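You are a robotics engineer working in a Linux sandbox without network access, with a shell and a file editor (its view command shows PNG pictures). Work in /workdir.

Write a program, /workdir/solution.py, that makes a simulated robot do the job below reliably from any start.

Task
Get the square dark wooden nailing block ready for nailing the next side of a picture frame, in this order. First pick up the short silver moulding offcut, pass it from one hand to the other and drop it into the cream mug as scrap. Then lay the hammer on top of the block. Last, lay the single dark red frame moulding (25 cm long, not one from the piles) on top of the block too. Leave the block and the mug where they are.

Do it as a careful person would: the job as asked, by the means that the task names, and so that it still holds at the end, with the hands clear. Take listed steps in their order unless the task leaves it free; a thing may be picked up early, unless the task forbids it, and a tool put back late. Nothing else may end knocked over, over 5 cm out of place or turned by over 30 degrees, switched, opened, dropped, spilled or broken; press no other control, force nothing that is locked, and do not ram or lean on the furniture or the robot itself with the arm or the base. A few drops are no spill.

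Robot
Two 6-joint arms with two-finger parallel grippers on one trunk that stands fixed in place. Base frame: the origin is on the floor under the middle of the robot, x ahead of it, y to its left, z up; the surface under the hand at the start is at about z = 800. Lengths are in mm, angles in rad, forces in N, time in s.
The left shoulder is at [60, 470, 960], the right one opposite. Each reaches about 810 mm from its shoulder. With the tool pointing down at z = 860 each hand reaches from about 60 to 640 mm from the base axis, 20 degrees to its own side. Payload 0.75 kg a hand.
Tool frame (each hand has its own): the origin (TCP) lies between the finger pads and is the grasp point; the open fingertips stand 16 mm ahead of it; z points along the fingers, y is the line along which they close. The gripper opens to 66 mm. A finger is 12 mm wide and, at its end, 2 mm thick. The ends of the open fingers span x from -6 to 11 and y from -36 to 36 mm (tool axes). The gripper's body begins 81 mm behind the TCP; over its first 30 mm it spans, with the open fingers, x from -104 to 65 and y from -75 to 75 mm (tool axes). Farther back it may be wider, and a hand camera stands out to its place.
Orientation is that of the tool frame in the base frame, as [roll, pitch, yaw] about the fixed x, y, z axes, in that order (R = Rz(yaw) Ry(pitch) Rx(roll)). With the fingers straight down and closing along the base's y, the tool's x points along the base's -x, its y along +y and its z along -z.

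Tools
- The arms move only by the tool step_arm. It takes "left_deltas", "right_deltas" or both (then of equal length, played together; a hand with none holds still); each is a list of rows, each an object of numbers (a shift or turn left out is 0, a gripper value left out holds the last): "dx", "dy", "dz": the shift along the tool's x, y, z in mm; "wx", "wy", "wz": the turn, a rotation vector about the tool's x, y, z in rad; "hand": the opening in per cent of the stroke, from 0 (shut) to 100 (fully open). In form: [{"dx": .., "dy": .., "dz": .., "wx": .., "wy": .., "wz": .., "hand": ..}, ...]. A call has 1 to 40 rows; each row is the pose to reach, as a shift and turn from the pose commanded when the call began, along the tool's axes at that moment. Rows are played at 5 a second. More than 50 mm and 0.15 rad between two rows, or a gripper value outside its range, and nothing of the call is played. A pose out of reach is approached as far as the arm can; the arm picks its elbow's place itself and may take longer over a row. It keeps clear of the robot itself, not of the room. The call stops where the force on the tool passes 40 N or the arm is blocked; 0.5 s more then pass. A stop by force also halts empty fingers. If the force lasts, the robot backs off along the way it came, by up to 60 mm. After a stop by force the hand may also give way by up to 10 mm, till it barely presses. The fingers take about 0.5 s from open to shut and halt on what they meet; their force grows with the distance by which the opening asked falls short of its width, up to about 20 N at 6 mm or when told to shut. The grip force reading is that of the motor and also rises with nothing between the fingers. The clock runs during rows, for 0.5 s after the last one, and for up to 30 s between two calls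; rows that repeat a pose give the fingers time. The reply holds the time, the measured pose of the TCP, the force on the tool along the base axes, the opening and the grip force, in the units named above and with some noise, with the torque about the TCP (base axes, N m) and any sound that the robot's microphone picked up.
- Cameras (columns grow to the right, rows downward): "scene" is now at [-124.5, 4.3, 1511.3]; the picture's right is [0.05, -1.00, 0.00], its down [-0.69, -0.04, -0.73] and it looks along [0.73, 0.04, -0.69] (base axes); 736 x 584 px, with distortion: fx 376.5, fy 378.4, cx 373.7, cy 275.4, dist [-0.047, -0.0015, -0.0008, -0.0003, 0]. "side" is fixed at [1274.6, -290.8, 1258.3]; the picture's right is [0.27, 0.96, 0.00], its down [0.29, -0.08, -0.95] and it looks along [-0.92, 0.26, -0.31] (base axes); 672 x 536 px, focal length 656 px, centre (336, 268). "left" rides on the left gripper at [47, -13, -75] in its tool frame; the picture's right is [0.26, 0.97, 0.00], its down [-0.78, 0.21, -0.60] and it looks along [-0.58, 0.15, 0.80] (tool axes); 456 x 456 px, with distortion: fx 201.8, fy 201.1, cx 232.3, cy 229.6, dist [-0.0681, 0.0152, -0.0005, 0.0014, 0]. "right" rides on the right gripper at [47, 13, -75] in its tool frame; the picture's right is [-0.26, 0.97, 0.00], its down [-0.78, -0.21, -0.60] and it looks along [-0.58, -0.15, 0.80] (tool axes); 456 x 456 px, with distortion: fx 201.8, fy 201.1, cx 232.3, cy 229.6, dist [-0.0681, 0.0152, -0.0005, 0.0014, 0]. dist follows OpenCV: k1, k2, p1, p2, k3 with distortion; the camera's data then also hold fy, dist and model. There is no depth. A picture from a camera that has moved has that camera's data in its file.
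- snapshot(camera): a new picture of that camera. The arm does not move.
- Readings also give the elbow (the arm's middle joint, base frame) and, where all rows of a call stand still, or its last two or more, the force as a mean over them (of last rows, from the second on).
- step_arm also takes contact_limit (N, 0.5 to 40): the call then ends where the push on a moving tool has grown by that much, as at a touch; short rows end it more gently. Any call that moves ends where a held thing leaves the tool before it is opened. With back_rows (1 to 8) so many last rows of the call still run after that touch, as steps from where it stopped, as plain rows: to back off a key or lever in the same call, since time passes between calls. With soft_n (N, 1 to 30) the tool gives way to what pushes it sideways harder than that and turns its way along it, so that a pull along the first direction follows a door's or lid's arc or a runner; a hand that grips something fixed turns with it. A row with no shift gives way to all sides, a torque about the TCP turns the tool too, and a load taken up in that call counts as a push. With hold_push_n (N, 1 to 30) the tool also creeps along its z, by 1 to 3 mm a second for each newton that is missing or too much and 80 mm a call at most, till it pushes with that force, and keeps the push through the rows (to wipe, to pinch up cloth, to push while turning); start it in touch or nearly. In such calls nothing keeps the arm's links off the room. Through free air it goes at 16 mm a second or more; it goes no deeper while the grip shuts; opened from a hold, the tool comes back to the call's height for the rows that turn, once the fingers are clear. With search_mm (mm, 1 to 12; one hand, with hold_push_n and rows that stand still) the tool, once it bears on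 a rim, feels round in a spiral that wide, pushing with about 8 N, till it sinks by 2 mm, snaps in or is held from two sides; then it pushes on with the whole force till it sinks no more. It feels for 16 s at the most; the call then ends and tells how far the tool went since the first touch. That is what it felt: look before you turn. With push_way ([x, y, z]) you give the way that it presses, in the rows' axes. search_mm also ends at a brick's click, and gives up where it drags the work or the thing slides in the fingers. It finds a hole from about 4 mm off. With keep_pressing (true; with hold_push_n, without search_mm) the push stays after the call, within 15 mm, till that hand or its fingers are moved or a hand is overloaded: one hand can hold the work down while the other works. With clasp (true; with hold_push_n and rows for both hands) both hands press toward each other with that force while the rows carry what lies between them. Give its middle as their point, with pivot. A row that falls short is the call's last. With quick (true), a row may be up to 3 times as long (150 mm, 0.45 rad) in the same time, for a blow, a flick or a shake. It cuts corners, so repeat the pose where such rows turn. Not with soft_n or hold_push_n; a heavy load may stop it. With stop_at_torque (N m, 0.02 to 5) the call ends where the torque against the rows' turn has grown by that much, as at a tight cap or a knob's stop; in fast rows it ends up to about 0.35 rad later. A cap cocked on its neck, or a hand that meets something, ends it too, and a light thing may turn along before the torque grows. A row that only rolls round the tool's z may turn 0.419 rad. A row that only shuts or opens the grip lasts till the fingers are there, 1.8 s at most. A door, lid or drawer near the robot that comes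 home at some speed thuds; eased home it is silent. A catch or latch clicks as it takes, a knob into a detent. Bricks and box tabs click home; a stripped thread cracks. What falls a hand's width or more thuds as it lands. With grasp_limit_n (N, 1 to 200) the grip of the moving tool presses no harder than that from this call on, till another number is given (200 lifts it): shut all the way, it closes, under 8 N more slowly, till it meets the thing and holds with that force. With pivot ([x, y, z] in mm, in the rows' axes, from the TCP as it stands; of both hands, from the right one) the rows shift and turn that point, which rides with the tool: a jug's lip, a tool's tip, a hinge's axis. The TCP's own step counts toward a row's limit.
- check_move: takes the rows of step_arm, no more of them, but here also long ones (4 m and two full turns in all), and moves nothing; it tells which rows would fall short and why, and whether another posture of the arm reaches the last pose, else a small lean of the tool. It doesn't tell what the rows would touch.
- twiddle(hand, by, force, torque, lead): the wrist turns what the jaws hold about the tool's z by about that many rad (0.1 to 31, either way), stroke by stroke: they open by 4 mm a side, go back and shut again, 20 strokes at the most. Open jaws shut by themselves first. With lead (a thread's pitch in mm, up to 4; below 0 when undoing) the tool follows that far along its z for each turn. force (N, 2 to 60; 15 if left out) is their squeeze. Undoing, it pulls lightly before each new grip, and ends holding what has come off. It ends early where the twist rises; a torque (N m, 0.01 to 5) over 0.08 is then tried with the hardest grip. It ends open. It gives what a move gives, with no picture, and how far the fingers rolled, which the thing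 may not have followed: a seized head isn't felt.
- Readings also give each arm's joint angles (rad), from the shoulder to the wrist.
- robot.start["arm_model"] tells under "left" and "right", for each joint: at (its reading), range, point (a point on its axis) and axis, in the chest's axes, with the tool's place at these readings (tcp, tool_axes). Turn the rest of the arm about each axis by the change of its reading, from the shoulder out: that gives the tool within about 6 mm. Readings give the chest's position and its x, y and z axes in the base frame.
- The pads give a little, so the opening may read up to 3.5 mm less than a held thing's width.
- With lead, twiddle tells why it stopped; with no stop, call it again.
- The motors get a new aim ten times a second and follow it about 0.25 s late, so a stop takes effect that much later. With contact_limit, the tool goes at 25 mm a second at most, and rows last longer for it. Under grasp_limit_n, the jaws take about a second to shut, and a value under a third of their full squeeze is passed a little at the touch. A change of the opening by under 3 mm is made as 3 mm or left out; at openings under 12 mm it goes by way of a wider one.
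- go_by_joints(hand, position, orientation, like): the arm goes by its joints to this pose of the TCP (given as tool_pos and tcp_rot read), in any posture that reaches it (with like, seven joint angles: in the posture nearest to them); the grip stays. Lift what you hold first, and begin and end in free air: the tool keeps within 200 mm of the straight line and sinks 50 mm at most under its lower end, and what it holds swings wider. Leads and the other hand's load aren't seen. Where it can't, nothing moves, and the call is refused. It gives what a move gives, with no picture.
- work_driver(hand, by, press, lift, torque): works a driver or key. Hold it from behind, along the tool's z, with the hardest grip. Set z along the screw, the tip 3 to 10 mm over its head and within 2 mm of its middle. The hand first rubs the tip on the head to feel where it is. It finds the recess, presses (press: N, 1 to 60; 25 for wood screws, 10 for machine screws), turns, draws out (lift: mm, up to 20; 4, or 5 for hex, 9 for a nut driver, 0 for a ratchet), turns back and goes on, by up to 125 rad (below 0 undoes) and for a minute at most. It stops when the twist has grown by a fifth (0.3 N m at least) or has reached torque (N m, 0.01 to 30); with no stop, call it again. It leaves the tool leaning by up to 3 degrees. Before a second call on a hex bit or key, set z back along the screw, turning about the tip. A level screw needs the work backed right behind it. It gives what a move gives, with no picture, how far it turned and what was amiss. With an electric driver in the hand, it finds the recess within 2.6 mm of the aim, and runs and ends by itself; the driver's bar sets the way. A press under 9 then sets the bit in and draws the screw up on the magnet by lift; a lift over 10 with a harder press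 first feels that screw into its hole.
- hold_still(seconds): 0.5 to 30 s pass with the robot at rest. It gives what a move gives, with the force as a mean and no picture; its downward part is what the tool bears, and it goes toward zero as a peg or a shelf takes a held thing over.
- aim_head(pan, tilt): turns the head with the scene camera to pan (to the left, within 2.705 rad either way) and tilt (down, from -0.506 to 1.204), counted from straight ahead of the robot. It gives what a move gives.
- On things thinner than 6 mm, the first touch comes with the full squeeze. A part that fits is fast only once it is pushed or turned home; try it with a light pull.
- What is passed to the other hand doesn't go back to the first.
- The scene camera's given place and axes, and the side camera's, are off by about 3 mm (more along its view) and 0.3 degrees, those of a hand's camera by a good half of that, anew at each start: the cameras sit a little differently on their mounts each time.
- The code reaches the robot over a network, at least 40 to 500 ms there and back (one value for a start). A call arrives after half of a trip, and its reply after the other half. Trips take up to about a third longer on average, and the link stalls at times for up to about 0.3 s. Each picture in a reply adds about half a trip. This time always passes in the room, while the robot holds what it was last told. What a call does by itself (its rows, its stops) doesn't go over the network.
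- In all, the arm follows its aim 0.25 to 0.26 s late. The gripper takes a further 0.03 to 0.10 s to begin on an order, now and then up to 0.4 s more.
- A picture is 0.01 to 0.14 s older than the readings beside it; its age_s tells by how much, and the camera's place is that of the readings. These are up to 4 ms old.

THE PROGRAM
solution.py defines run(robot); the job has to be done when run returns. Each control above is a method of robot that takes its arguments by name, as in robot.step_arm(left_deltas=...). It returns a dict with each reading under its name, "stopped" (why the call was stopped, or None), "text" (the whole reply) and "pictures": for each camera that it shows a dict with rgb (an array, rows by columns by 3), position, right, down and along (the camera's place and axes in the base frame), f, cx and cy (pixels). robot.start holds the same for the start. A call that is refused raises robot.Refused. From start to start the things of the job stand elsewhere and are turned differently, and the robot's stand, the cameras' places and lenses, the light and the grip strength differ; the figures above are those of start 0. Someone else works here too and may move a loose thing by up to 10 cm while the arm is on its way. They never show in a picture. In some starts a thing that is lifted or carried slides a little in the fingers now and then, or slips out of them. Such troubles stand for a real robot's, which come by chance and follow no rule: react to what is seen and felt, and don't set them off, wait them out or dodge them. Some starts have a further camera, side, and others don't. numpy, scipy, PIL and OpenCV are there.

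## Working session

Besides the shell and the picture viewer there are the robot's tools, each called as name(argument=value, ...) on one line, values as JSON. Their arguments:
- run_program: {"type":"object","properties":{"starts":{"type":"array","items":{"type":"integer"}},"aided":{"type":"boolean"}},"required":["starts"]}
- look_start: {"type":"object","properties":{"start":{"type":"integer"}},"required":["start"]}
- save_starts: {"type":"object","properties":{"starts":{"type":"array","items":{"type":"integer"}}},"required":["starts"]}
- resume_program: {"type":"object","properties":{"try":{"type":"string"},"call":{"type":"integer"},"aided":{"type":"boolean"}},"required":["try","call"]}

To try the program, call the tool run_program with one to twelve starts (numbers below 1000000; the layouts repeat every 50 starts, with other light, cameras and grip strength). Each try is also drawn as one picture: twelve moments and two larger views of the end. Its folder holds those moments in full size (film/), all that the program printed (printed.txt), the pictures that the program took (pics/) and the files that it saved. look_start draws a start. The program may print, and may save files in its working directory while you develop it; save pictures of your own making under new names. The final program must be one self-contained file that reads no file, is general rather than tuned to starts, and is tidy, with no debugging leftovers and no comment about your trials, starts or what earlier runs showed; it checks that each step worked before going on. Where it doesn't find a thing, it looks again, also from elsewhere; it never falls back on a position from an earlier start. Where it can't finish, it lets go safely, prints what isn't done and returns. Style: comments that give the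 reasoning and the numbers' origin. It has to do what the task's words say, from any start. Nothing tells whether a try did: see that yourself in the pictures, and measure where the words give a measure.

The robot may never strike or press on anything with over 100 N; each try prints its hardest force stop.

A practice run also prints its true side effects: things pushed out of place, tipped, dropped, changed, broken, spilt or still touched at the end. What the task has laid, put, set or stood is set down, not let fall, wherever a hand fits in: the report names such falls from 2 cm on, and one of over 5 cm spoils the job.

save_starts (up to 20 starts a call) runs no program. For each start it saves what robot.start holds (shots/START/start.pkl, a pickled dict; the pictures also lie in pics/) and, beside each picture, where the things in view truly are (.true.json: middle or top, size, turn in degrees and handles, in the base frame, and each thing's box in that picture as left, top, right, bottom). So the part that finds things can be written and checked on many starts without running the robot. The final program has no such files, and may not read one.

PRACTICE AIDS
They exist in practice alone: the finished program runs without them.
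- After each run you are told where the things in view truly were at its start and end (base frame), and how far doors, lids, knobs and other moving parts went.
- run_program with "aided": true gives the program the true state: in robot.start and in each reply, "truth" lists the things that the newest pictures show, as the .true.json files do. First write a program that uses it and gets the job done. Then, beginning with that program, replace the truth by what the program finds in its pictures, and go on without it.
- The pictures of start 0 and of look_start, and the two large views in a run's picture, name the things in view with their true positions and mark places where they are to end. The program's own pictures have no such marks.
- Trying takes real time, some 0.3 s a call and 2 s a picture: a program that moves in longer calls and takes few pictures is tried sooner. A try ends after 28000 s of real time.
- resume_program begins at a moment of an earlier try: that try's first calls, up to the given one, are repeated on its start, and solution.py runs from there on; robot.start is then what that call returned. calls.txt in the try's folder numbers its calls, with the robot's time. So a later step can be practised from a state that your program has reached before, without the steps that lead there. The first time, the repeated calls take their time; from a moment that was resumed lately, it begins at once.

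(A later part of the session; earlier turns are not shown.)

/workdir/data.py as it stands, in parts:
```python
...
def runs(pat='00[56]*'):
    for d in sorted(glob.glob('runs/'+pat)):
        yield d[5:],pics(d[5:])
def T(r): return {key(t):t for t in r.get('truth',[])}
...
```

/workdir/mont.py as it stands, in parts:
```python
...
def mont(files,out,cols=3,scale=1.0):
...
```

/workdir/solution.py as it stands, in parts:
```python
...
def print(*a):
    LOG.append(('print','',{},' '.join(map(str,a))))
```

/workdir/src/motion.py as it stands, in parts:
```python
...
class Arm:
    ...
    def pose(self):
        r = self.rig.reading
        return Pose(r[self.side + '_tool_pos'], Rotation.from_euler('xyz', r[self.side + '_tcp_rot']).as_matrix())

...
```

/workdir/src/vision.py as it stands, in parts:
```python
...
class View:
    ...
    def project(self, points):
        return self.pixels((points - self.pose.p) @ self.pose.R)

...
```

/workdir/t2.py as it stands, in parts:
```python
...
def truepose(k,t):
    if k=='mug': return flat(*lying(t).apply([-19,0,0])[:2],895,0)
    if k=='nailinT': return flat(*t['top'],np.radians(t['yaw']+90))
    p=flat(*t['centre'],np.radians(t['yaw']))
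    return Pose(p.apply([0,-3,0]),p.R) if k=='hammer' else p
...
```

```bash
cd /workdir && cat src/vision.py
```

```text
# ----------------------------------------------------------------------------- shapes

def ring(radius, z, count=24):
    a = np.linspace(0, 2 * np.pi, count, endpoint=False)
    return np.c_[radius * np.cos(a), radius * np.sin(a), np.full(count, float(z))]


def box(xs, ys, zs):
    return np.array([(x, y, z) for x in xs for y in ys for z in zs], float)


def moulding_parts(length):
    def prism(profile):
        return np.array([(s * (length / 2 - 15 - v), v, w - 9) for v, w in profile for s in (-1, 1)], float)
    return [prism([(-15, 0), (-15, 16.5), (-13, 18), (-4, 17.5), (5, 15.5), (9, 14), (9, 0)]),
            prism([(5, 7.5), (5, 15.5), (9, 14), (15, 10.5), (15, 7.5)])]


def hammer_parts():
    head = np.vstack([box((-110, -89), (-40.5, 15), (-10.5, 10.5)), box((-101, -98), (46.5,), (-10.5, 10.5))])
    ovals = [np.c_[np.full(12, u), ring(1, 0, 12)[:, :2] * size]
             for u, size in ((-117, (8, 6.5)), (113, (12, 10)), (117, (9, 7)))]
    return [head, np.vstack(ovals)]


def finger_parts(opening, sections):
    return [np.vstack([box((x0, x1), (s * (opening / 2 + y0), s * (opening / 2 + y1)), (z,))
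                       for z, x0, x1, y0, y1 in sections]) for s in (-1, 1)]


FINGER = [(16, -1.5, 8, 0, 2), (-45, -12, 16.5, 0, 24)]
OWN_FINGER = [[(18, -3, 10, -1, 3), (-45, -15, 19, -1, 29), (-100, -18, 21, -2, 60)],
              [(-32, -14, 19, 14, 60), (-50, -14, 27, 12, 62), (-100, -14, 30, 12, 62)]]


class Shape:
    def __init__(self, name, parts, colour):
        self.name, self.parts, self.colour = name, parts, np.array(colour, np.float32)


OFFCUT = Shape('offcut', moulding_parts(100), (1, 0, -0.7))
MOULDING = Shape('moulding', moulding_parts(251), (-0.3, 0.8, 0))
HAMMER = Shape('hammer', hammer_parts(), (0, 0, 0.6))
MUG = Shape('mug', [ring(35, 0)], (0, 0, 1.0))
BLOCK = Shape('block', [box((-115, 133), (-100, 100), (-30, 0)), box((118, 133), (-100, 100), (0, 7))], (0, 0, 0.6))


# ----------------------------------------------------------------------------- seeing

def unit(v):
    return v / np.maximum(np.linalg.norm(v, axis=-1, keepdims=True), 1e-9)


def silhouette(part, eye):
    rays = unit(part - eye)
    widest = np.unravel_index(np.argmin(rays @ rays.T), (len(rays), len(rays)))
    ahead = unit(rays[widest[0]] + rays[widest[1]])
    across = np.linalg.svd(ahead[None])[2][1:]
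    drawn = 1000 * rays @ across.T / np.maximum(rays @ ahead, 0.01)[:, None]
    corners = part[cv2.convexHull(drawn.astype(np.float32), returnPoints=False).ravel()]
    edges = np.roll(corners, -1, 0) - corners
    normals = unit(np.cross(edges, corners - eye))
    return corners, edges, normals * np.sign(np.sum(normals * (corners - part.mean(axis=0))))


def outline(parts, eye, count):
    hulls = [silhouette(part, eye) for part in parts]
    corners, edges, normals = (np.vstack(column) for column in zip(*hulls))
    first, last = unit(corners - eye), unit(corners + edges - eye)
    ends = np.cumsum(np.linalg.norm(last - first, axis=1))
    steps = np.interp((np.arange(count) + 0.5) / count * ends[-1], np.r_[0, ends], np.arange(len(ends) + 1))
    index = steps.astype(int)
    share = steps - index
    near, far = np.linalg.norm(corners - eye, axis=1)[index], np.linalg.norm(corners + edges - eye, axis=1)[index]
    share = share * near / (share * near + (1 - share) * far)
    points, normals = corners[index] + share[:, None] * edges[index], normals[index]
    covered = np.any([((points + normals - eye) @ hull[2].T < 0).all(axis=1) for hull in hulls], axis=0)
    return points[~covered], normals[~covered]


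def soften(contrast):
    return contrast / (np.abs(contrast) + 0.1)


class View:
    def __init__(self, picture):
        u, _, vt = np.linalg.svd(np.array([picture['right'], picture['down'], picture['along']], float).T)
        self.pose = Pose(picture['position'], u @ vt)
        self.focal = (picture['f'], picture.get('fy', picture['f']))
        self.centre = (picture['cx'], picture['cy'])
        self.dist = [float(k) for k in picture.get('dist', np.zeros(5))]
        self.rgb = picture['rgb']
        self.log = np.log(cv2.GaussianBlur(self.rgb.astype(np.float32), (0, 0), 0.7) + 10)
        self.visible = np.zeros(self.rgb.shape[:2], np.float32)
        self.visible[2:-2, 2:-2] = 1

    def pixels(self, q):
        depth = np.maximum(q[..., 2], 1.0)
        x, y = q[..., 0] / depth, q[..., 1] / depth
        r2 = np.minimum(x * x + y * y, 4.0)
        k1, k2, p1, p2, k3 = self.dist
        radial = 1 + r2 * (k1 + r2 * (k2 + r2 * k3)) + 2 * (p1 * y + p2 * x)
        return np.stack([(x * radial + p2 * r2) * self.focal[0] + self.centre[0],
                         (y * radial + p1 * r2) * self.focal[1] + self.centre[1]], -1)

    def project(self, points):
        return self.pixels((points - self.pose.p) @ self.pose.R)

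    def polygon(self, part):
        corners, edges, _ = silhouette(part, self.pose.p)
        points = corners[:, None] + np.linspace(0, 1, 12, endpoint=False)[:, None] * edges[:, None]
        return np.clip(self.project(points.reshape(-1, 3)), -4000, 4000)

    def hide(self, parts):
        for part in parts:
            cv2.fillPoly(self.visible, [self.polygon(part).round().astype(np.int32)], 0)

    def feature(self, shape, blur=0.0):
        image = self.log @ shape.colour
        if blur:
            image = cv2.GaussianBlur(image, (0, 0), blur)
        return np.where(self.visible > 0, image, np.nan).astype(np.float32)

    def edge_points(self, shape, pose, count):
        return outline(shape.parts, pose.inv().apply(self.pose.p), count)


def sample(image, pixels):
    return cv2.remap(image, pixels.astype(np.float32), None, cv2.INTER_LINEAR, borderValue=np.nan)


def search(view, shape, attitudes, spots, reach, keep=4):
    middle = spots.mean(axis=0)
    pixel = np.linalg.norm(middle - view.pose.p) / view.focal[0]
    image = view.feature(shape, 0.4 * reach / pixel)
    seen_from_camera = ((spots - view.pose.p) @ view.pose.R).astype(np.float32)
    found = []
    for attitude in attitudes:
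        points, normals = view.edge_points(shape, attitude.shifted(middle), 56)
        pairs = attitude.apply(np.vstack([points - reach * normals, points + reach * normals])) @ view.pose.R
        inside, outside = np.hsplit(sample(image, view.pixels(seen_from_camera[:, None] + pairs.astype(np.float32))), 2)
        scores = np.nan_to_num(soften(outside - inside), nan=0.3).mean(axis=1)
        for _ in range(2):
            best = np.argmax(scores)
            found.append((scores[best], attitude.shifted(spots[best])))
            scores[np.linalg.norm(spots - spots[best], axis=1) < 25] = -1
    kept = []
    for _, pose in sorted(found, key=lambda item: -item[0]):
        if all(np.linalg.norm(pose.p - other.p) > 15 or np.trace(pose.R.T @ other.R) < 2.9 for other in kept):
            kept.append(pose)
    return kept[:keep]


class Fit:
    def __init__(self, pose, quality, seen, score):
        self.pose, self.quality, self.seen, self.score = pose, quality, seen, score


def refine(view, shape, start, spread, anchor=(0, 0, 0), reach=6.0):
    image = view.feature(shape)
    pivot = start.apply(anchor)
    spread = np.asarray(spread, float)

    def posed(change):
        R = Rotation.from_rotvec(change[3:] * spread[3:]).as_matrix()
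        return Pose(pivot + change[:3] * spread[:3] + R @ (start.p - pivot), R @ start.R)

    def profiles(pose, offsets):
        points, normals = view.edge_points(shape, pose, 200)
        at = view.project(pose.apply(points))
        along = view.project(pose.apply(points + 0.5 * np.cross(normals, unit(points - pose.inv().apply(view.pose.p))))) - at
        outward = unit(along[:, ::-1] * (1, -1))
        outward *= np.sign(np.sum(outward * (view.project(pose.apply(points + 0.5 * normals)) - at), axis=1))[:, None]
        line = at[:, None] + offsets[:, None] * outward[:, None]
        return points, at, outward, sample(image, line + 1.3 * outward[:, None]) - sample(image, line - 1.3 * outward[:, None])

    change = np.zeros(6)
    pixel = np.linalg.norm(pivot - view.pose.p) / view.focal[0]
    for span in np.maximum(reach / pixel * np.array([1, 1, 0.7, 0.5, 0.3, 0.2]), 2.0):
        offsets = np.arange(-span, span + 0.1, 0.33)
        points, at, outward, strength = profiles(posed(change), offsets)
        usable = ~np.isnan(strength[:, len(offsets) // 2])
        strength = soften(np.nan_to_num(strength) / 2) * (1 - 0.3 * (offsets / span) ** 2)
        gap, trust = offsets[strength.argmax(axis=1)], np.maximum(strength.max(axis=1), 0) * usable
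        slopes = np.array([np.sum((view.project(posed(change + step).apply(points)) - at) * outward, axis=1) / 0.02
                           for step in 0.02 * np.eye(6)]).T
        step = np.zeros(6)
        for _ in range(6):
            weights = 0.3 * trust / (1 + ((gap - slopes @ step) / (0.3 * span)) ** 2)
            step = np.linalg.solve(slopes.T * weights @ slopes + np.eye(6), slopes.T @ (weights * gap) - change)
        change = change + step
    strength = profiles(posed(change), np.array([-1, 0, 1]) * max(0.7, 0.6 / pixel))[3].max(axis=1)
    seen = ~np.isnan(strength)
    if seen.sum() < 12:
        return Fit(start, 0.0, 0.0, 0.0)
    quality = np.clip(strength[seen] / 0.12, -1, 1).mean()
    score = quality + 0.3 * soften(strength[seen]).mean() + 0.15 * seen.mean() - 0.002 * change @ change
    return Fit(posed(change), quality, seen.mean(), score)


def grid(xs, ys, cell, z=0.0):
    x, y = np.meshgrid(np.arange(xs[0], xs[1] + 0.1, cell), np.arange(ys[0], ys[1] + 0.1, cell))
    return np.c_[x.ravel(), y.ravel(), np.full(x.size, z)]
```

```bash
cd /workdir && cat vlib.py data.py t2.py t5.py lg.py calls.py tr.py mont.py; ls runs
```

```text
import pickle
for f in ('motion','plan','vision'): exec(open(f'src/{f}.py').read())
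from mont import mont
from lg import pics
def toolpose(r,side):
    return Pose(r[side+'_tool_pos'],Rotation.from_euler('xyz',r[side+'_tcp_rot']).as_matrix())
def gam(im): return np.ascontiguousarray((255*(im[...,::-1]/255.)**0.7).astype(np.uint8))
def draw(im,v,parts,col=(0,255,0),k=1):
    for p in parts: cv2.polylines(im,[((v.polygon(p)+.5)*k*16-8).round().astype(np.int32)],True,col,1,cv2.LINE_AA,4)
# all logged pictures with truth
import glob,pickle
from vlib import *
def key(t): return t['name'][:6]+('T' if 'top' in t else '')
def runs(pat='00[56]*'):
    for d in sorted(glob.glob('runs/'+pat)):
        yield d[5:],pics(d[5:])
def T(r): return {key(t):t for t in r.get('truth',[])}
def lying(t): return flat(*t['centre'][:2],t['foot_top_z'][0],np.radians(t['yaw']))
from data import *
import time,sys
def truepose(k,t):
    if k=='mug': return flat(*lying(t).apply([-19,0,0])[:2],895,0)
    if k=='nailinT': return flat(*t['top'],np.radians(t['yaw']+90))
    p=flat(*t['centre'],np.radians(t['yaw']))
    return Pose(p.apply([0,-3,0]),p.R) if k=='hammer' else p
def yaws(step,R0=np.eye(3)): return [Pose([0,0,0],turn('z',a)@R0) for a in np.radians(np.arange(0,360,step))]
SH={'silver':OFFCUT,'twenty':MOULDING,'hammer':HAMMER,'mug':MUG,'nailinT':BLOCK}
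def find(v,k):
    sh=SH[k]
    att,sp,reach={'silver':(yaws(15),grid((200,680),(60,600),6,809),5),'twenty':(yaws(6),grid((260,720),(60,500),7,809),7),
      'hammer':(yaws(6),grid((260,800),(-460,0),7,810.5),6),'mug':(yaws(360),grid((200,560),(-540,0),3,895),3),
      'nailinT':([flat(0,0,0,a) for a in np.radians(np.arange(-24,25,6))],grid((400,700),(-150,250),8,830),8)}[k]
    c=search(v,sh,att,sp,reach)
    fits=[refine(v,sh,p,(6,6,1,.01,.01,.1),reach=8) for p in c]
    fits.sort(key=lambda f:-f.score)
    return fits
if __name__=='__main__':
  o=[]
  for run,P in runs():
    i,tag,c,r=P[0]; v=View(r['pictures'][c]); t=T(r); im=gam(v.rgb); line=run[9:].ljust(3)
    for k in SH:
        t0=time.process_time(); fits=find(v,k); f=fits[0]; tp=truepose(k,t[k]); dt=time.process_time()-t0
        far=[g.score for g in fits if np.linalg.norm(g.pose.p-f.pose.p)>30]
        line+='| %s %4.0f %3.0f %4.0f q%.2f/%.2f %.1fs'%(k[:3],*(f.pose.p-tp.p)[:2],np.degrees(wrap(f.pose.yaw-tp.yaw)),f.score,far[0] if far else 0,dt)
        draw(im,v,[f.pose.apply(p) for p in SH[k].parts])
    print(line); o.append(im[190:430,120:600])
  mont(o,'v/m.png',3,1.3)
from t2 import *
rng=np.random.default_rng(0)
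def handview(r,c):
    v=View(r['pictures'][c]); rd=r['reading']; tp=toolpose(rd,c)
    for sec in OWN_FINGER: v.hide([tp.apply(p) for p in finger_parts(rd[c+'_gripper_width'],sec)])
    return v,tp
def close(v,sh,exp,anchor):
    mid=exp.apply(anchor)
    att=[Pose(-(turn('z',a)@exp.R)@anchor,turn('z',a)@exp.R) for a in np.radians(np.arange(-20,21,4))]
    c=search(v,sh,att,grid((-110,110),(-110,110),5)+mid,4)
    fits=[refine(v,sh,p,(8,8,4,.05,.05,.1),anchor,reach=7) for p in c]
    return sorted(fits,key=lambda f:-f.score)
if __name__=='__main__':
  k=sys.argv[1]; o=[]
  for run,P in runs():
    line=run[9:].ljust(3)
    for i,tag,c,r in P:
        if tag not in (k+'110',k+'65',k+'35',k+'8'): continue
        v,tool=handview(r,c); tp=truepose(k,T(r)[k]); anchor=np.array([-60.*(k=='hammer'),0,0])
        exp=tp@flat(*rng.uniform(-15,15,2),0,rng.uniform(-.1,.1))
        t0=time.process_time(); fits=close(v,SH[k],exp,anchor); f=fits[0]
        d=tp.inv().apply(f.pose.apply(anchor))-anchor; rot=np.degrees(Rotation.from_matrix(tp.R.T@f.pose.R).as_rotvec())
        line+='| %3.0f %3.0f %3.0f r %2.0f %2.0f %2.0f q%.2f s%.1f '%(*d,*rot,f.quality,f.seen)
        if tag==k+sys.argv[2]:
            im=gam(v.rgb); draw(im,v,[f.pose.apply(p) for p in SH[k].parts]); o.append(im[:340])
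    print(line,'%.1fs'%(time.process_time()-t0))
  mont(o,'v/m.png',4,1)
import pickle,sys,cv2,numpy as np
from mont import mont
def pics(run):
    L=pickle.load(open(f'runs/{run}/log.pkl','rb'))
    out=[]
    for i,(n,tag,k,r) in enumerate(L):
        if n=='snapshot':
            c=k['camera']; out.append((i,tag,c,r))
    return out
def lab(r,c,t):
    im=r['pictures'][c]['rgb'][...,::-1].copy(); cv2.putText(im,t,(3,14),0,0.5,(0,255,0),1); return im
if __name__=='__main__':
    run=sys.argv[1]; want=sys.argv[4:]
    o=[lab(r,c,f'{i} {tag} {c}') for i,tag,c,r in pics(run) if c in want or tag in want or str(i) in want]
    mont(o,'v/m.png',int(sys.argv[2]),float(sys.argv[3]))
import pickle,sys,numpy as np
L=pickle.load(open(f'runs/{sys.argv[1]}/log.pkl','rb')); a=int(sys.argv[2]); b=int(sys.argv[3]); side=sys.argv[4] if len(sys.argv)>4 else None
n=0
for name,tag,k,r in L:
    if name=='print':
        if a<=n<=b: print('      #',r[:200])
        continue
    if name!='start': n+=1
    if not a<=n<=b: continue
    if name=='snapshot': print(n,'snap',tag,k['camera']); continue
    for s in ('left','right'):
        if s+'_deltas' in k and (side is None or s[0]==side):
            print(n,s[0],'t',r['t'],'rows',len(k[s+'_deltas']),r[s+'_tool_pos'],'F',r[s+'_wrist_force'],'w',r[s+'_gripper_width'],r[s+'_gripper_force'],(r['stopped'] or '')[:70], [l for l in r['text'].split('\n') if 'sound' in l or 'thud' in l])
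import json,glob
def truth(s):
    th={}
    for f in glob.glob(f'shots/{s}/pics/*.true.json'):
        for t in json.load(open(f))['things']: th[t['name'][:6]+('T' if 'top' in t else '')]=t
    return th
import sys,cv2,numpy as np
def mont(files,out,cols=3,scale=1.0):
    ims=[cv2.imread(f) if isinstance(f,str) else f for f in files]
    ims=[cv2.resize(i,None,fx=scale,fy=scale,interpolation=cv2.INTER_AREA if scale<1 else cv2.INTER_CUBIC) for i in ims]
    h=max(i.shape[0] for i in ims); w=max(i.shape[1] for i in ims)
    rows=(len(ims)+cols-1)//cols
    M=np.zeros((rows*h,cols*w,3),np.uint8)
    for k,i in enumerate(ims):
        M[k//cols*h:k//cols*h+i.shape[0],k%cols*w:k%cols*w+i.shape[1]]=i
    cv2.imwrite(out,M)
if __name__=='__main__':
    mont(sys.argv[4:],sys.argv[1],int(sys.argv[2]),float(sys.argv[3]))
003_start0
004_start1
005_start14
005_start3
006_start10
006_start11
006_start17
006_start2
006_start4
006_start5
006_start6
006_start7
006_start8
006_start9
```

```bash
cd /workdir && cat t8.py; echo -----; cat t9.py; echo -----; cat t10.py; echo ----; cat t7.py; ls *.py
```

```text
from t7 import *
D=[d for d in handover_data() if d[1]!='hand0']
def fingers(opening,q):
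    x0,x1,y1,a0,a1,b0,b1,y2,g=q[:9]
    out=[]
    for s in (-1,1):
        h=opening/2+g
        out.append(np.vstack([box((x0,x1),(s*h,s*(h+y1)),(16,)),box((a0,a1),(s*h,),(-30,)),box((b0,b1),(s*(h+y2),),(-30,))]))
    return out
def shape(d,q):
    run,tag,r,v,tool,L,inhand,s=d
    ih=inhand.shifted(np.array([q[9],0,q[10]]))
    return Shape('x',OFFCUT.parts+[ih.inv().apply(p) for p in fingers(r['reading']['left_gripper_width'],q)],OFFCUT.colour)
def full(d,q):
    run,tag,r,v,tool,L,inhand,s=d; sh=shape(d,q); exp=L@inhand; anchor=np.array([s*30,-5,0])
    spots=exp.apply(anchor)+box(np.arange(-36,37,4),np.arange(-36,37,4),(-20,-10,0,10,20,30))@tool.R.T
    Qs=[Rotation.from_rotvec(np.radians([a,b,c])).as_matrix() for a in (-7,0,7) for b in (-21,-14,-7,0,7) for c in (-7,0,7)]
    att=[Pose(-(tool.R@Q@tool.R.T@exp.R)@anchor,tool.R@Q@tool.R.T@exp.R) for Q in Qs]
    c=search(v,sh,att,spots,3,keep=6)
    return max([refine(v,sh,p,(15,15,15,.15,.15,.15),anchor,reach=4) for p in c],key=lambda f:f.score)
def show(d,f):
    run,tag,r,v,tool,L,inhand,s=d; exp=L@inhand; anchor=np.array([s*30,-5,0])
    return '%s %s %s %s q%.2f'%(run,tag,np.round(tool.R.T@(f.pose.apply(anchor)-exp.apply(anchor))),np.round(np.degrees(tool.R.T@Rotation.from_matrix(f.pose.R@exp.R.T).as_rotvec())),f.quality)
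if __name__=='__main__':
  q=np.array([-1.5,8,2,-9.5,14.5,-9.5,14.5,19,0,0,0.])
  for rnd in range(3):
    F=[full(d,q) for d in D]
    def total(q):
        G=[refine(d[3],shape(d,q),f.pose,(15,15,15,.15,.15,.15),np.array([d[7]*30,-5,0]),reach=2) for d,f in zip(D,F)]
        return np.mean([g.score for g in G]),G
    best,F=total(q)
    for i in range(len(q)):
        for sg in (1,-1):
            moved=False
            while True:
                q2=q.copy(); q2[i]+=sg*(1.5,1,.6)[rnd]*(0.5 if i in(2,8,10) else 1); b,G=total(q2)
                if b>best+2e-4: best,q,F,moved=b,q2,G,True
                else: break
            if moved: break
    print(best,q.round(1),flush=True)
  for a,b,fa,fb in zip(D[::2],D[1::2],F[::2],F[1::2]): print(show(a,fa),'|',show(b,fb))
-----
from t8 import *
q=np.array([-1.5,8,2,-9.5,14.5,-9.5,14.5,20.5,0.5,0,0.])
o=[]
for d in D:
    run,tag,r,v,tool,L,inhand,s=d; exp=L@inhand; anchor=np.array([s*30,-5,0])
    f=full(d,q)
    v.hide([(f.pose@inhand.inv()).apply(p) for p in []])
    spots=f.pose.apply(anchor)+box(np.arange(-9,10,1.5),np.arange(-6,7,1.5),np.arange(-20,21,4))@tool.R.T
    Qs=[Rotation.from_rotvec(np.radians([a,b,c])).as_matrix() for a in (-6,0,6) for b in (-6,0,6) for c in (-5,0,5)]
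    att=[Pose(-(tool.R@Q@tool.R.T@f.pose.R)@anchor,tool.R@Q@tool.R.T@f.pose.R) for Q in Qs]
    g=max([refine(v,OFFCUT,p,(15,15,15,.15,.15,.15),anchor,reach=2) for p in search(v,OFFCUT,att,spots,1.5,keep=6)],key=lambda f:f.score)
    print(show(d,f),'|',show(d,g), inhand.p)
    if tag=='hand30':
        im=cv2.resize(gam(v.rgb),None,fx=2.5,fy=2.5,interpolation=cv2.INTER_CUBIC)
        for sh,h,col in ((shape(d,q),f,(0,255,0)),(OFFCUT,g,(0,0,255))):
            pts,_=v.edge_points(sh,h.pose,160)
            for p in v.project(h.pose.apply(pts)): cv2.circle(im,tuple(((p+.5)*2.5).round().astype(int)),1,col,-1)
        o.append(im[150:720,400:870])
mont(o,'v/m.png',4,1)
-----
from t5 import *
o=[]
for run,P in runs():
    D={(tag,c):r for i,tag,c,r in P}; line=run[9:].ljust(3)
    for tag in ('mug915','dropped'):
        r=D[tag,'right']; v,tool=handview(r,'right'); tp=truepose('mug',T(r)['mug'])
        if tag=='mug915': v.hide([tool.apply(box((-14,22),(-12,12),(-22,82)))])
        fits=sorted([refine(v,MUG,p,(8,8,4,.04,.04,.01),reach=5) for p in search(v,MUG,yaws(360),grid((-120,120),(-120,120),2.5)+tp.p,2)],key=lambda f:-f.score); f=fits[0]
        line+='| %3.0f %3.0f %3.0f q%.2f s%.1f (%.2f/%.2f)'%(*(f.pose.p-tp.p),f.quality,f.seen,f.score,fits[1].score)
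        im=gam(v.rgb); draw(im,v,[f.pose.apply(p) for p in MUG.parts]); o.append(im[40:240,120:340])
        if tag=='dropped':
            pts=grid((-30,30),(-30,30),1.5); pts=pts[np.hypot(*pts[:,:2].T)<30]
            L=sample(v.log,v.project(f.pose.apply(pts))[None])[0]; rim=np.median(sample(v.log,v.project(f.pose.apply(ring(32,0,60)))[None])[0],0)
            ch=(L[:,2]-L[:,0])-(rim[2]-rim[0])
            line+=' '+str(np.percentile(ch,[50,80,90,95]).round(2))+' %.2f'%(ch>0.1).mean()
    print(line)
mont(o,'v/m.png',8,1)
----
from t5 import *
def tilts(step,rolls):
    return [Rotation.from_rotvec(np.radians([a,b,c])).as_matrix() for a in (-step,0,step) for b in (-step,0,step) for c in rolls]
def handover_data():
  for run,P in runs():
    D={tag:(c,r) for i,tag,c,r in P}
    v,tool=handview(D['silver8'][1],'left'); f=close(v,OFFCUT,truepose('silver',T(D['silver8'][1])['silver']),np.zeros(3))[0]
    rel=tool.shifted(-8*UP).inv()@f.pose
    s=np.sign(rel.R[0,0]); inhand=Pose([rel.p[0],0,7],np.diag([s,-s,-1.]))
    for tag in ('hand60','hand30','hand0'):
        r=D[tag][1]; v,tool=handview(r,'right'); L=toolpose(r['reading'],'left')
        yield run[9:],tag,r,v,tool,L,inhand,-s
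if __name__=='__main__':
  o=[]
  for run,tag,r,v,tool,L,inhand,s in handover_data():
    if run not in ('4','8','14'): continue
    exp=L@inhand; anchor=np.array([s*30,-5,0])
    sh=Shape('x',OFFCUT.parts+[inhand.inv().apply(p) for p in finger_parts(r['reading']['left_gripper_width'],FINGER)],OFFCUT.colour)
    spots=exp.apply(anchor)+box(np.arange(-36,37,4),np.arange(-36,37,4),(-12,0,12))@tool.R.T
    att=[Pose(-(tool.R@Q@tool.R.T@exp.R)@anchor,tool.R@Q@tool.R.T@exp.R) for Q in tilts(6,(-6,0,6))]
    f=max([refine(v,sh,p,(8,8,8,.08,.08,.08),anchor,reach=6) for p in search(v,sh,att,spots,3.5)],key=lambda f:f.score)
    im=cv2.resize(gam(v.rgb),None,fx=3,fy=3,interpolation=cv2.INTER_CUBIC)
    pts,_=v.edge_points(sh,f.pose,200)
    for q in v.project(f.pose.apply(pts)): cv2.circle(im,tuple(((q+.5)*3).round().astype(int)),1,(0,255,0),-1)
    o.append(im[60:720,480:1120])
  mont(o,'v/m.png',3,1)
calls.py
crop.py
data.py
geo.py
lg.py
mont.py
solution.py
t1.py
t10.py
t11.py
t2.py
t3.py
t4.py
t5.py
t6.py
t7.py
t8.py
t9.py
tab.py
tplan.py
tr.py
vlib.py
```

```bash
cd /workdir && python lg.py 006_start11 3 0.9 survey hammerlaid twentylaid hammerover && cp v/m.png v/a.png; python lg.py 006_start4 5 0.8 left right
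```

```text
(no output)
```

View /workdir/v/a.png

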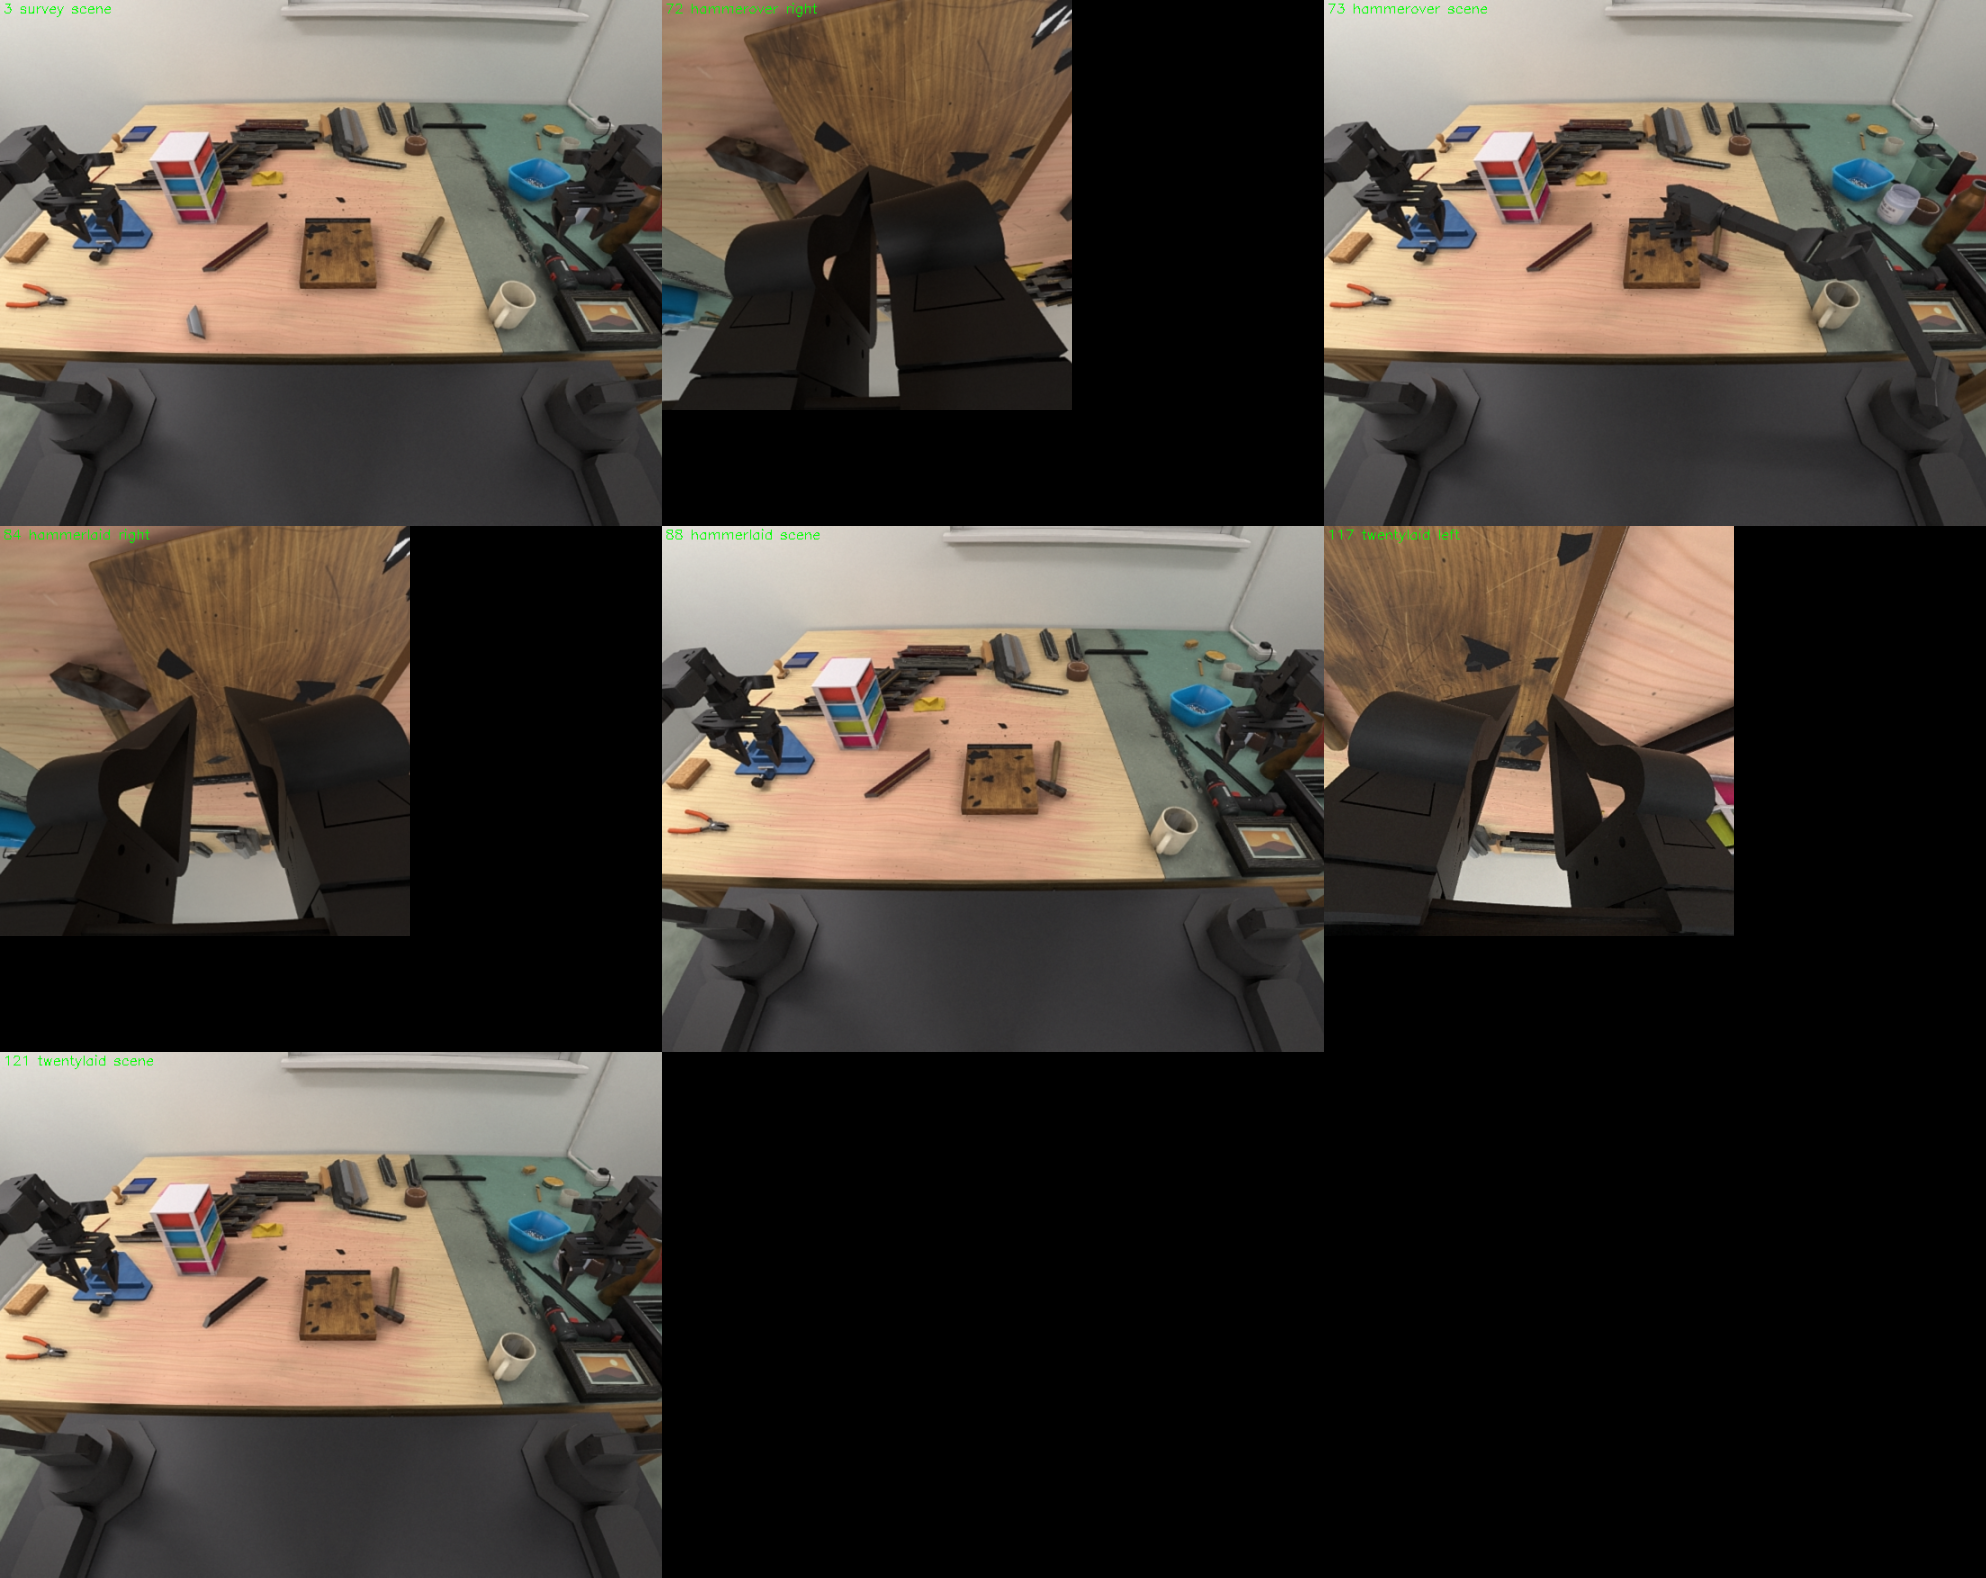

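View /workdir/v/m.png

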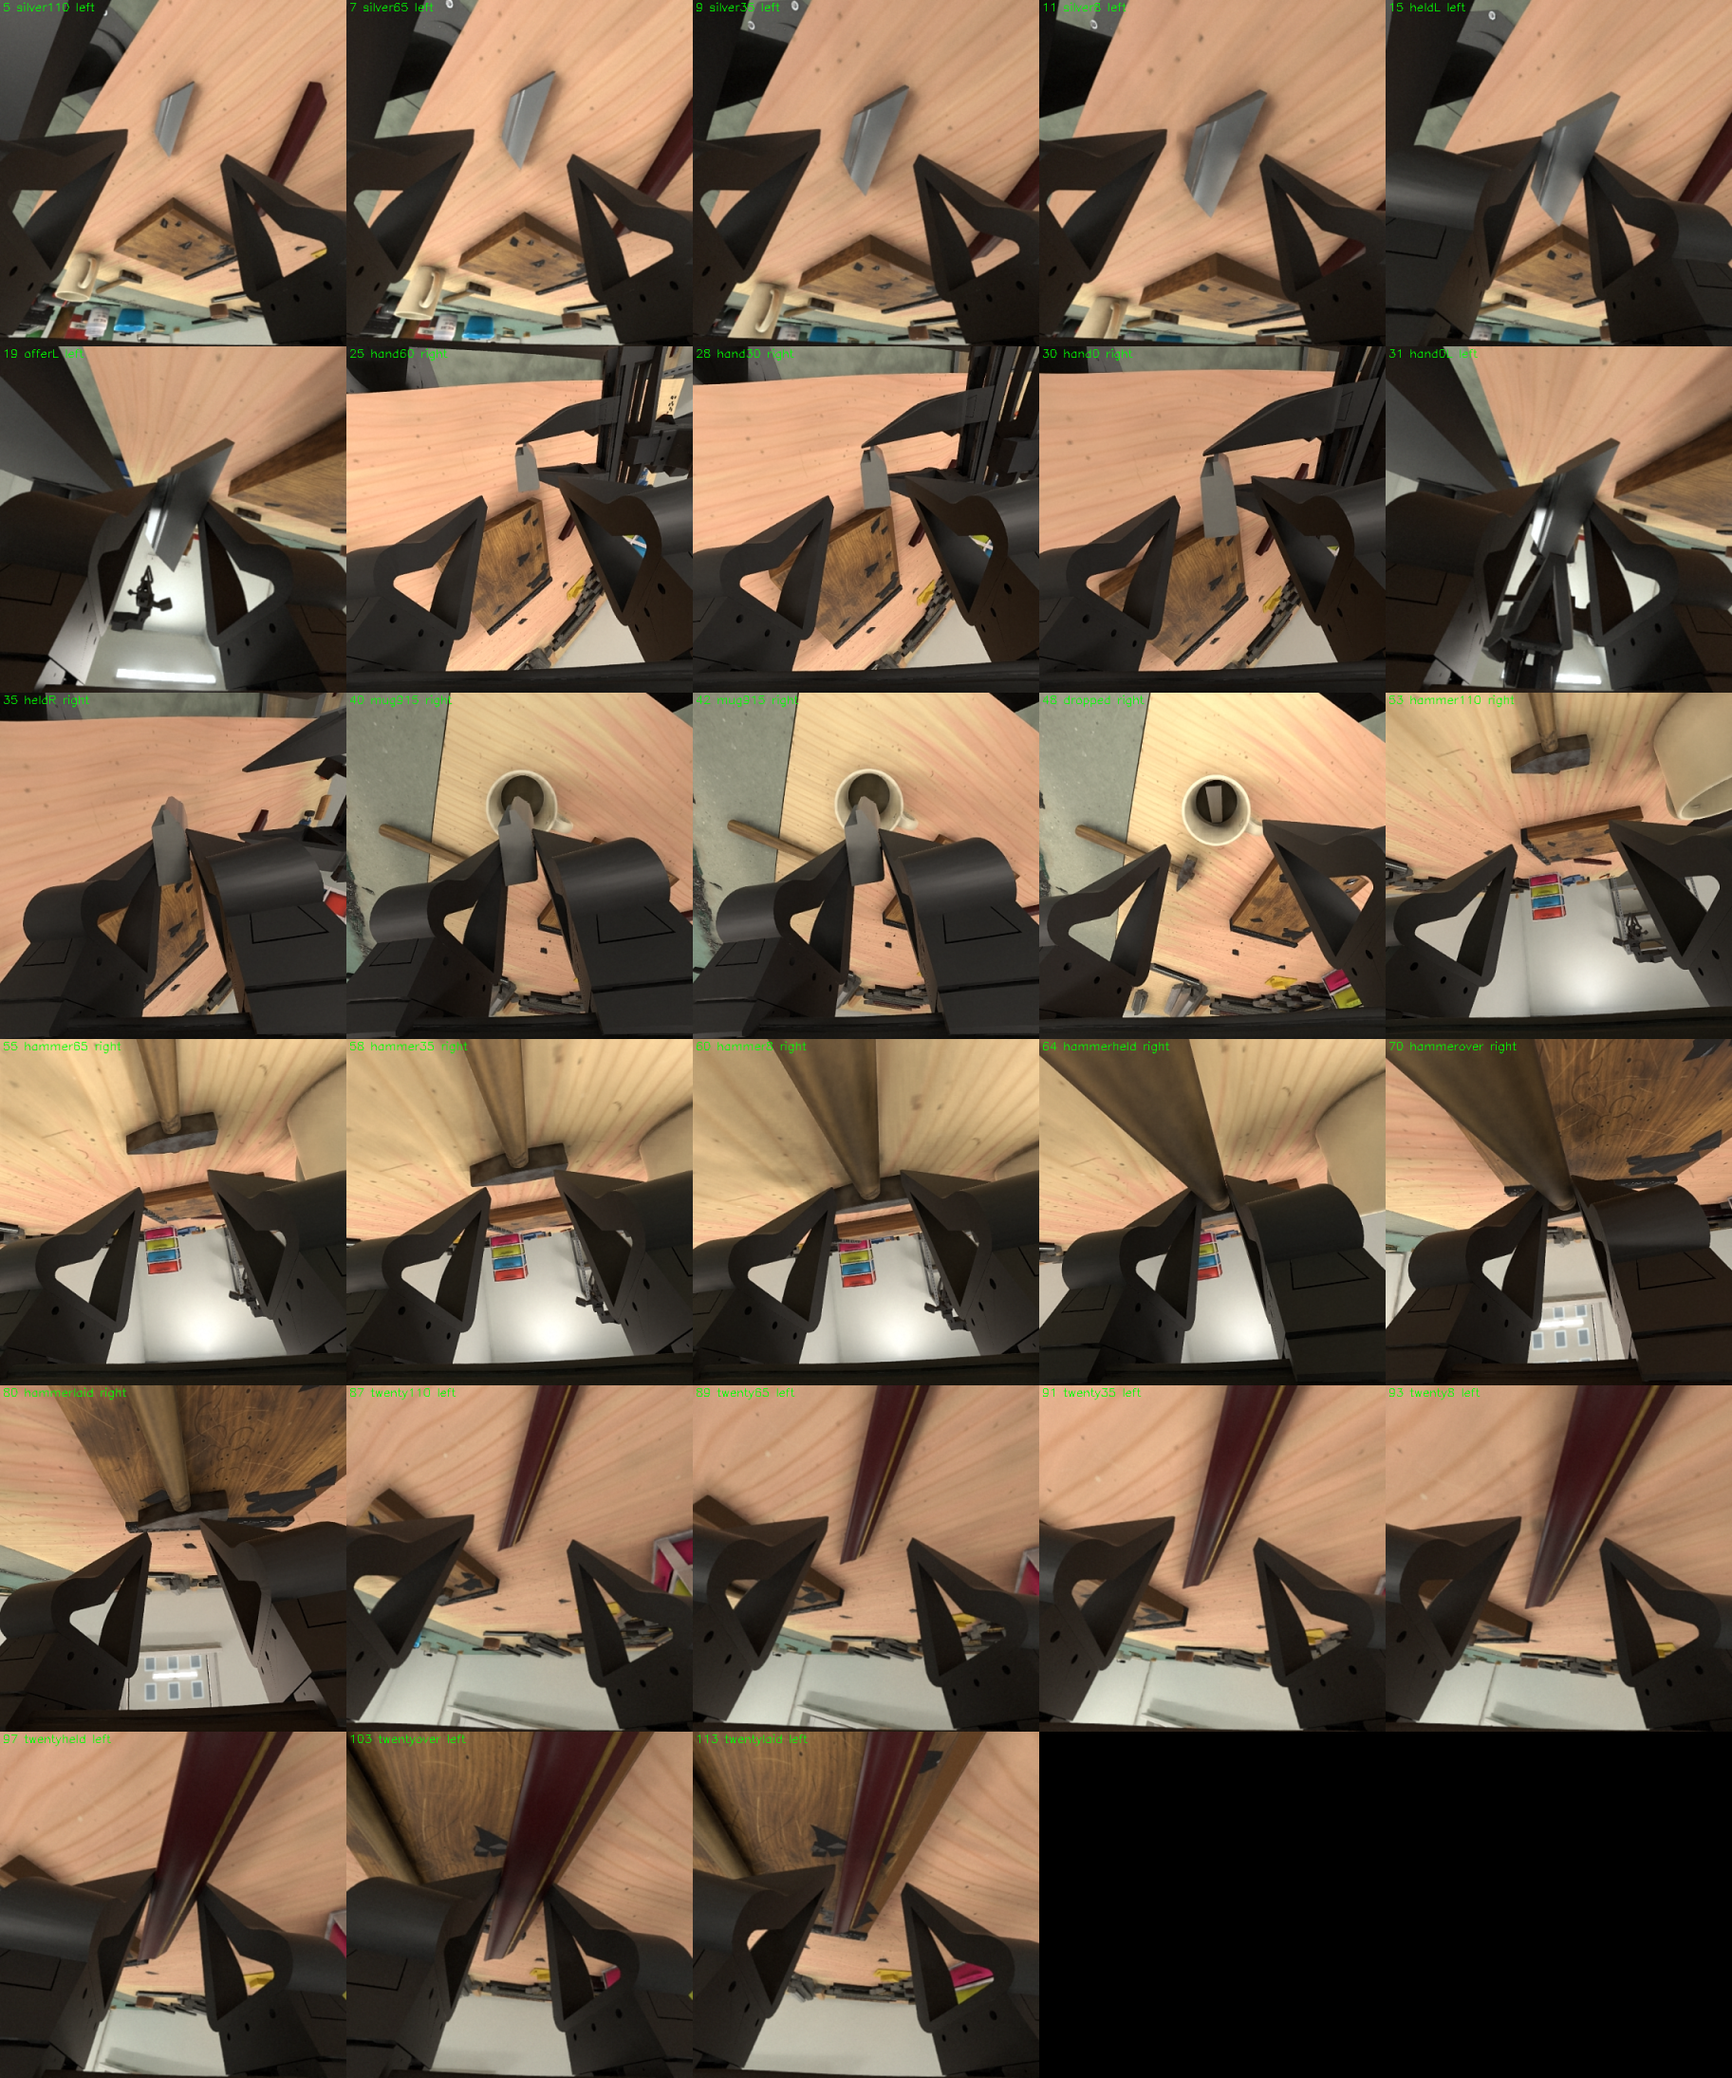

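```bash
cd /workdir && cat > t12.py <<'E'
from t2 import *
o=[]
for run,P in runs():
    D={(tag,c):r for i,tag,c,r in P}
    a=View(D['dropped','scene']['pictures']['scene']); b=View(D['hammerlaid','scene']['pictures']['scene'])
    print(run,np.round(a.pose.p-b.pose.p,2),np.round(np.median((b.log-a.log).reshape(-1,3),0),3))
    d=b.log-a.log; d-=np.median(d.reshape(-1,3),0)
    d=np.linalg.norm(d,axis=2)
    c=b.project(truepose('nailinT',T(D['dropped','scene'])['nailinT']).p).astype(int)
    sl=np.s_[c[1]-55:c[1]+65,c[0]-60:c[0]+100]
    o+= [gam(b.rgb)[sl], cv2.cvtColor(np.clip(d*400,0,255).astype(np.uint8),cv2.COLOR_GRAY2BGR)[sl]]
mont(o,'v/m.png',6,2)
E
python t12.py
```

```text
005_start14 [0. 0. 0.] [-0.  0. -0.]
005_start3 [0. 0. 0.] [-0. -0. -0.]
006_start10 [0. 0. 0.] [-0. -0.  0.]
006_start11 [0. 0. 0.] [-0.001 -0.001 -0.001]
006_start17 [0. 0. 0.] [-0. -0. -0.]
006_start2 [0. 0. 0.] [-0. -0. -0.]
006_start4 [0. 0. 0.] [-0. -0. -0.]
006_start5 [0. 0. 0.] [-0.  0. -0.]
006_start6 [0. 0. 0.] [-0.003 -0.003 -0.004]
006_start7 [0. 0. 0.] [-0. -0. -0.]
006_start8 [0. 0. 0.] [ 0. -0. -0.]
006_start9 [0. 0. 0.] [-0.001 -0.001 -0.001]
```

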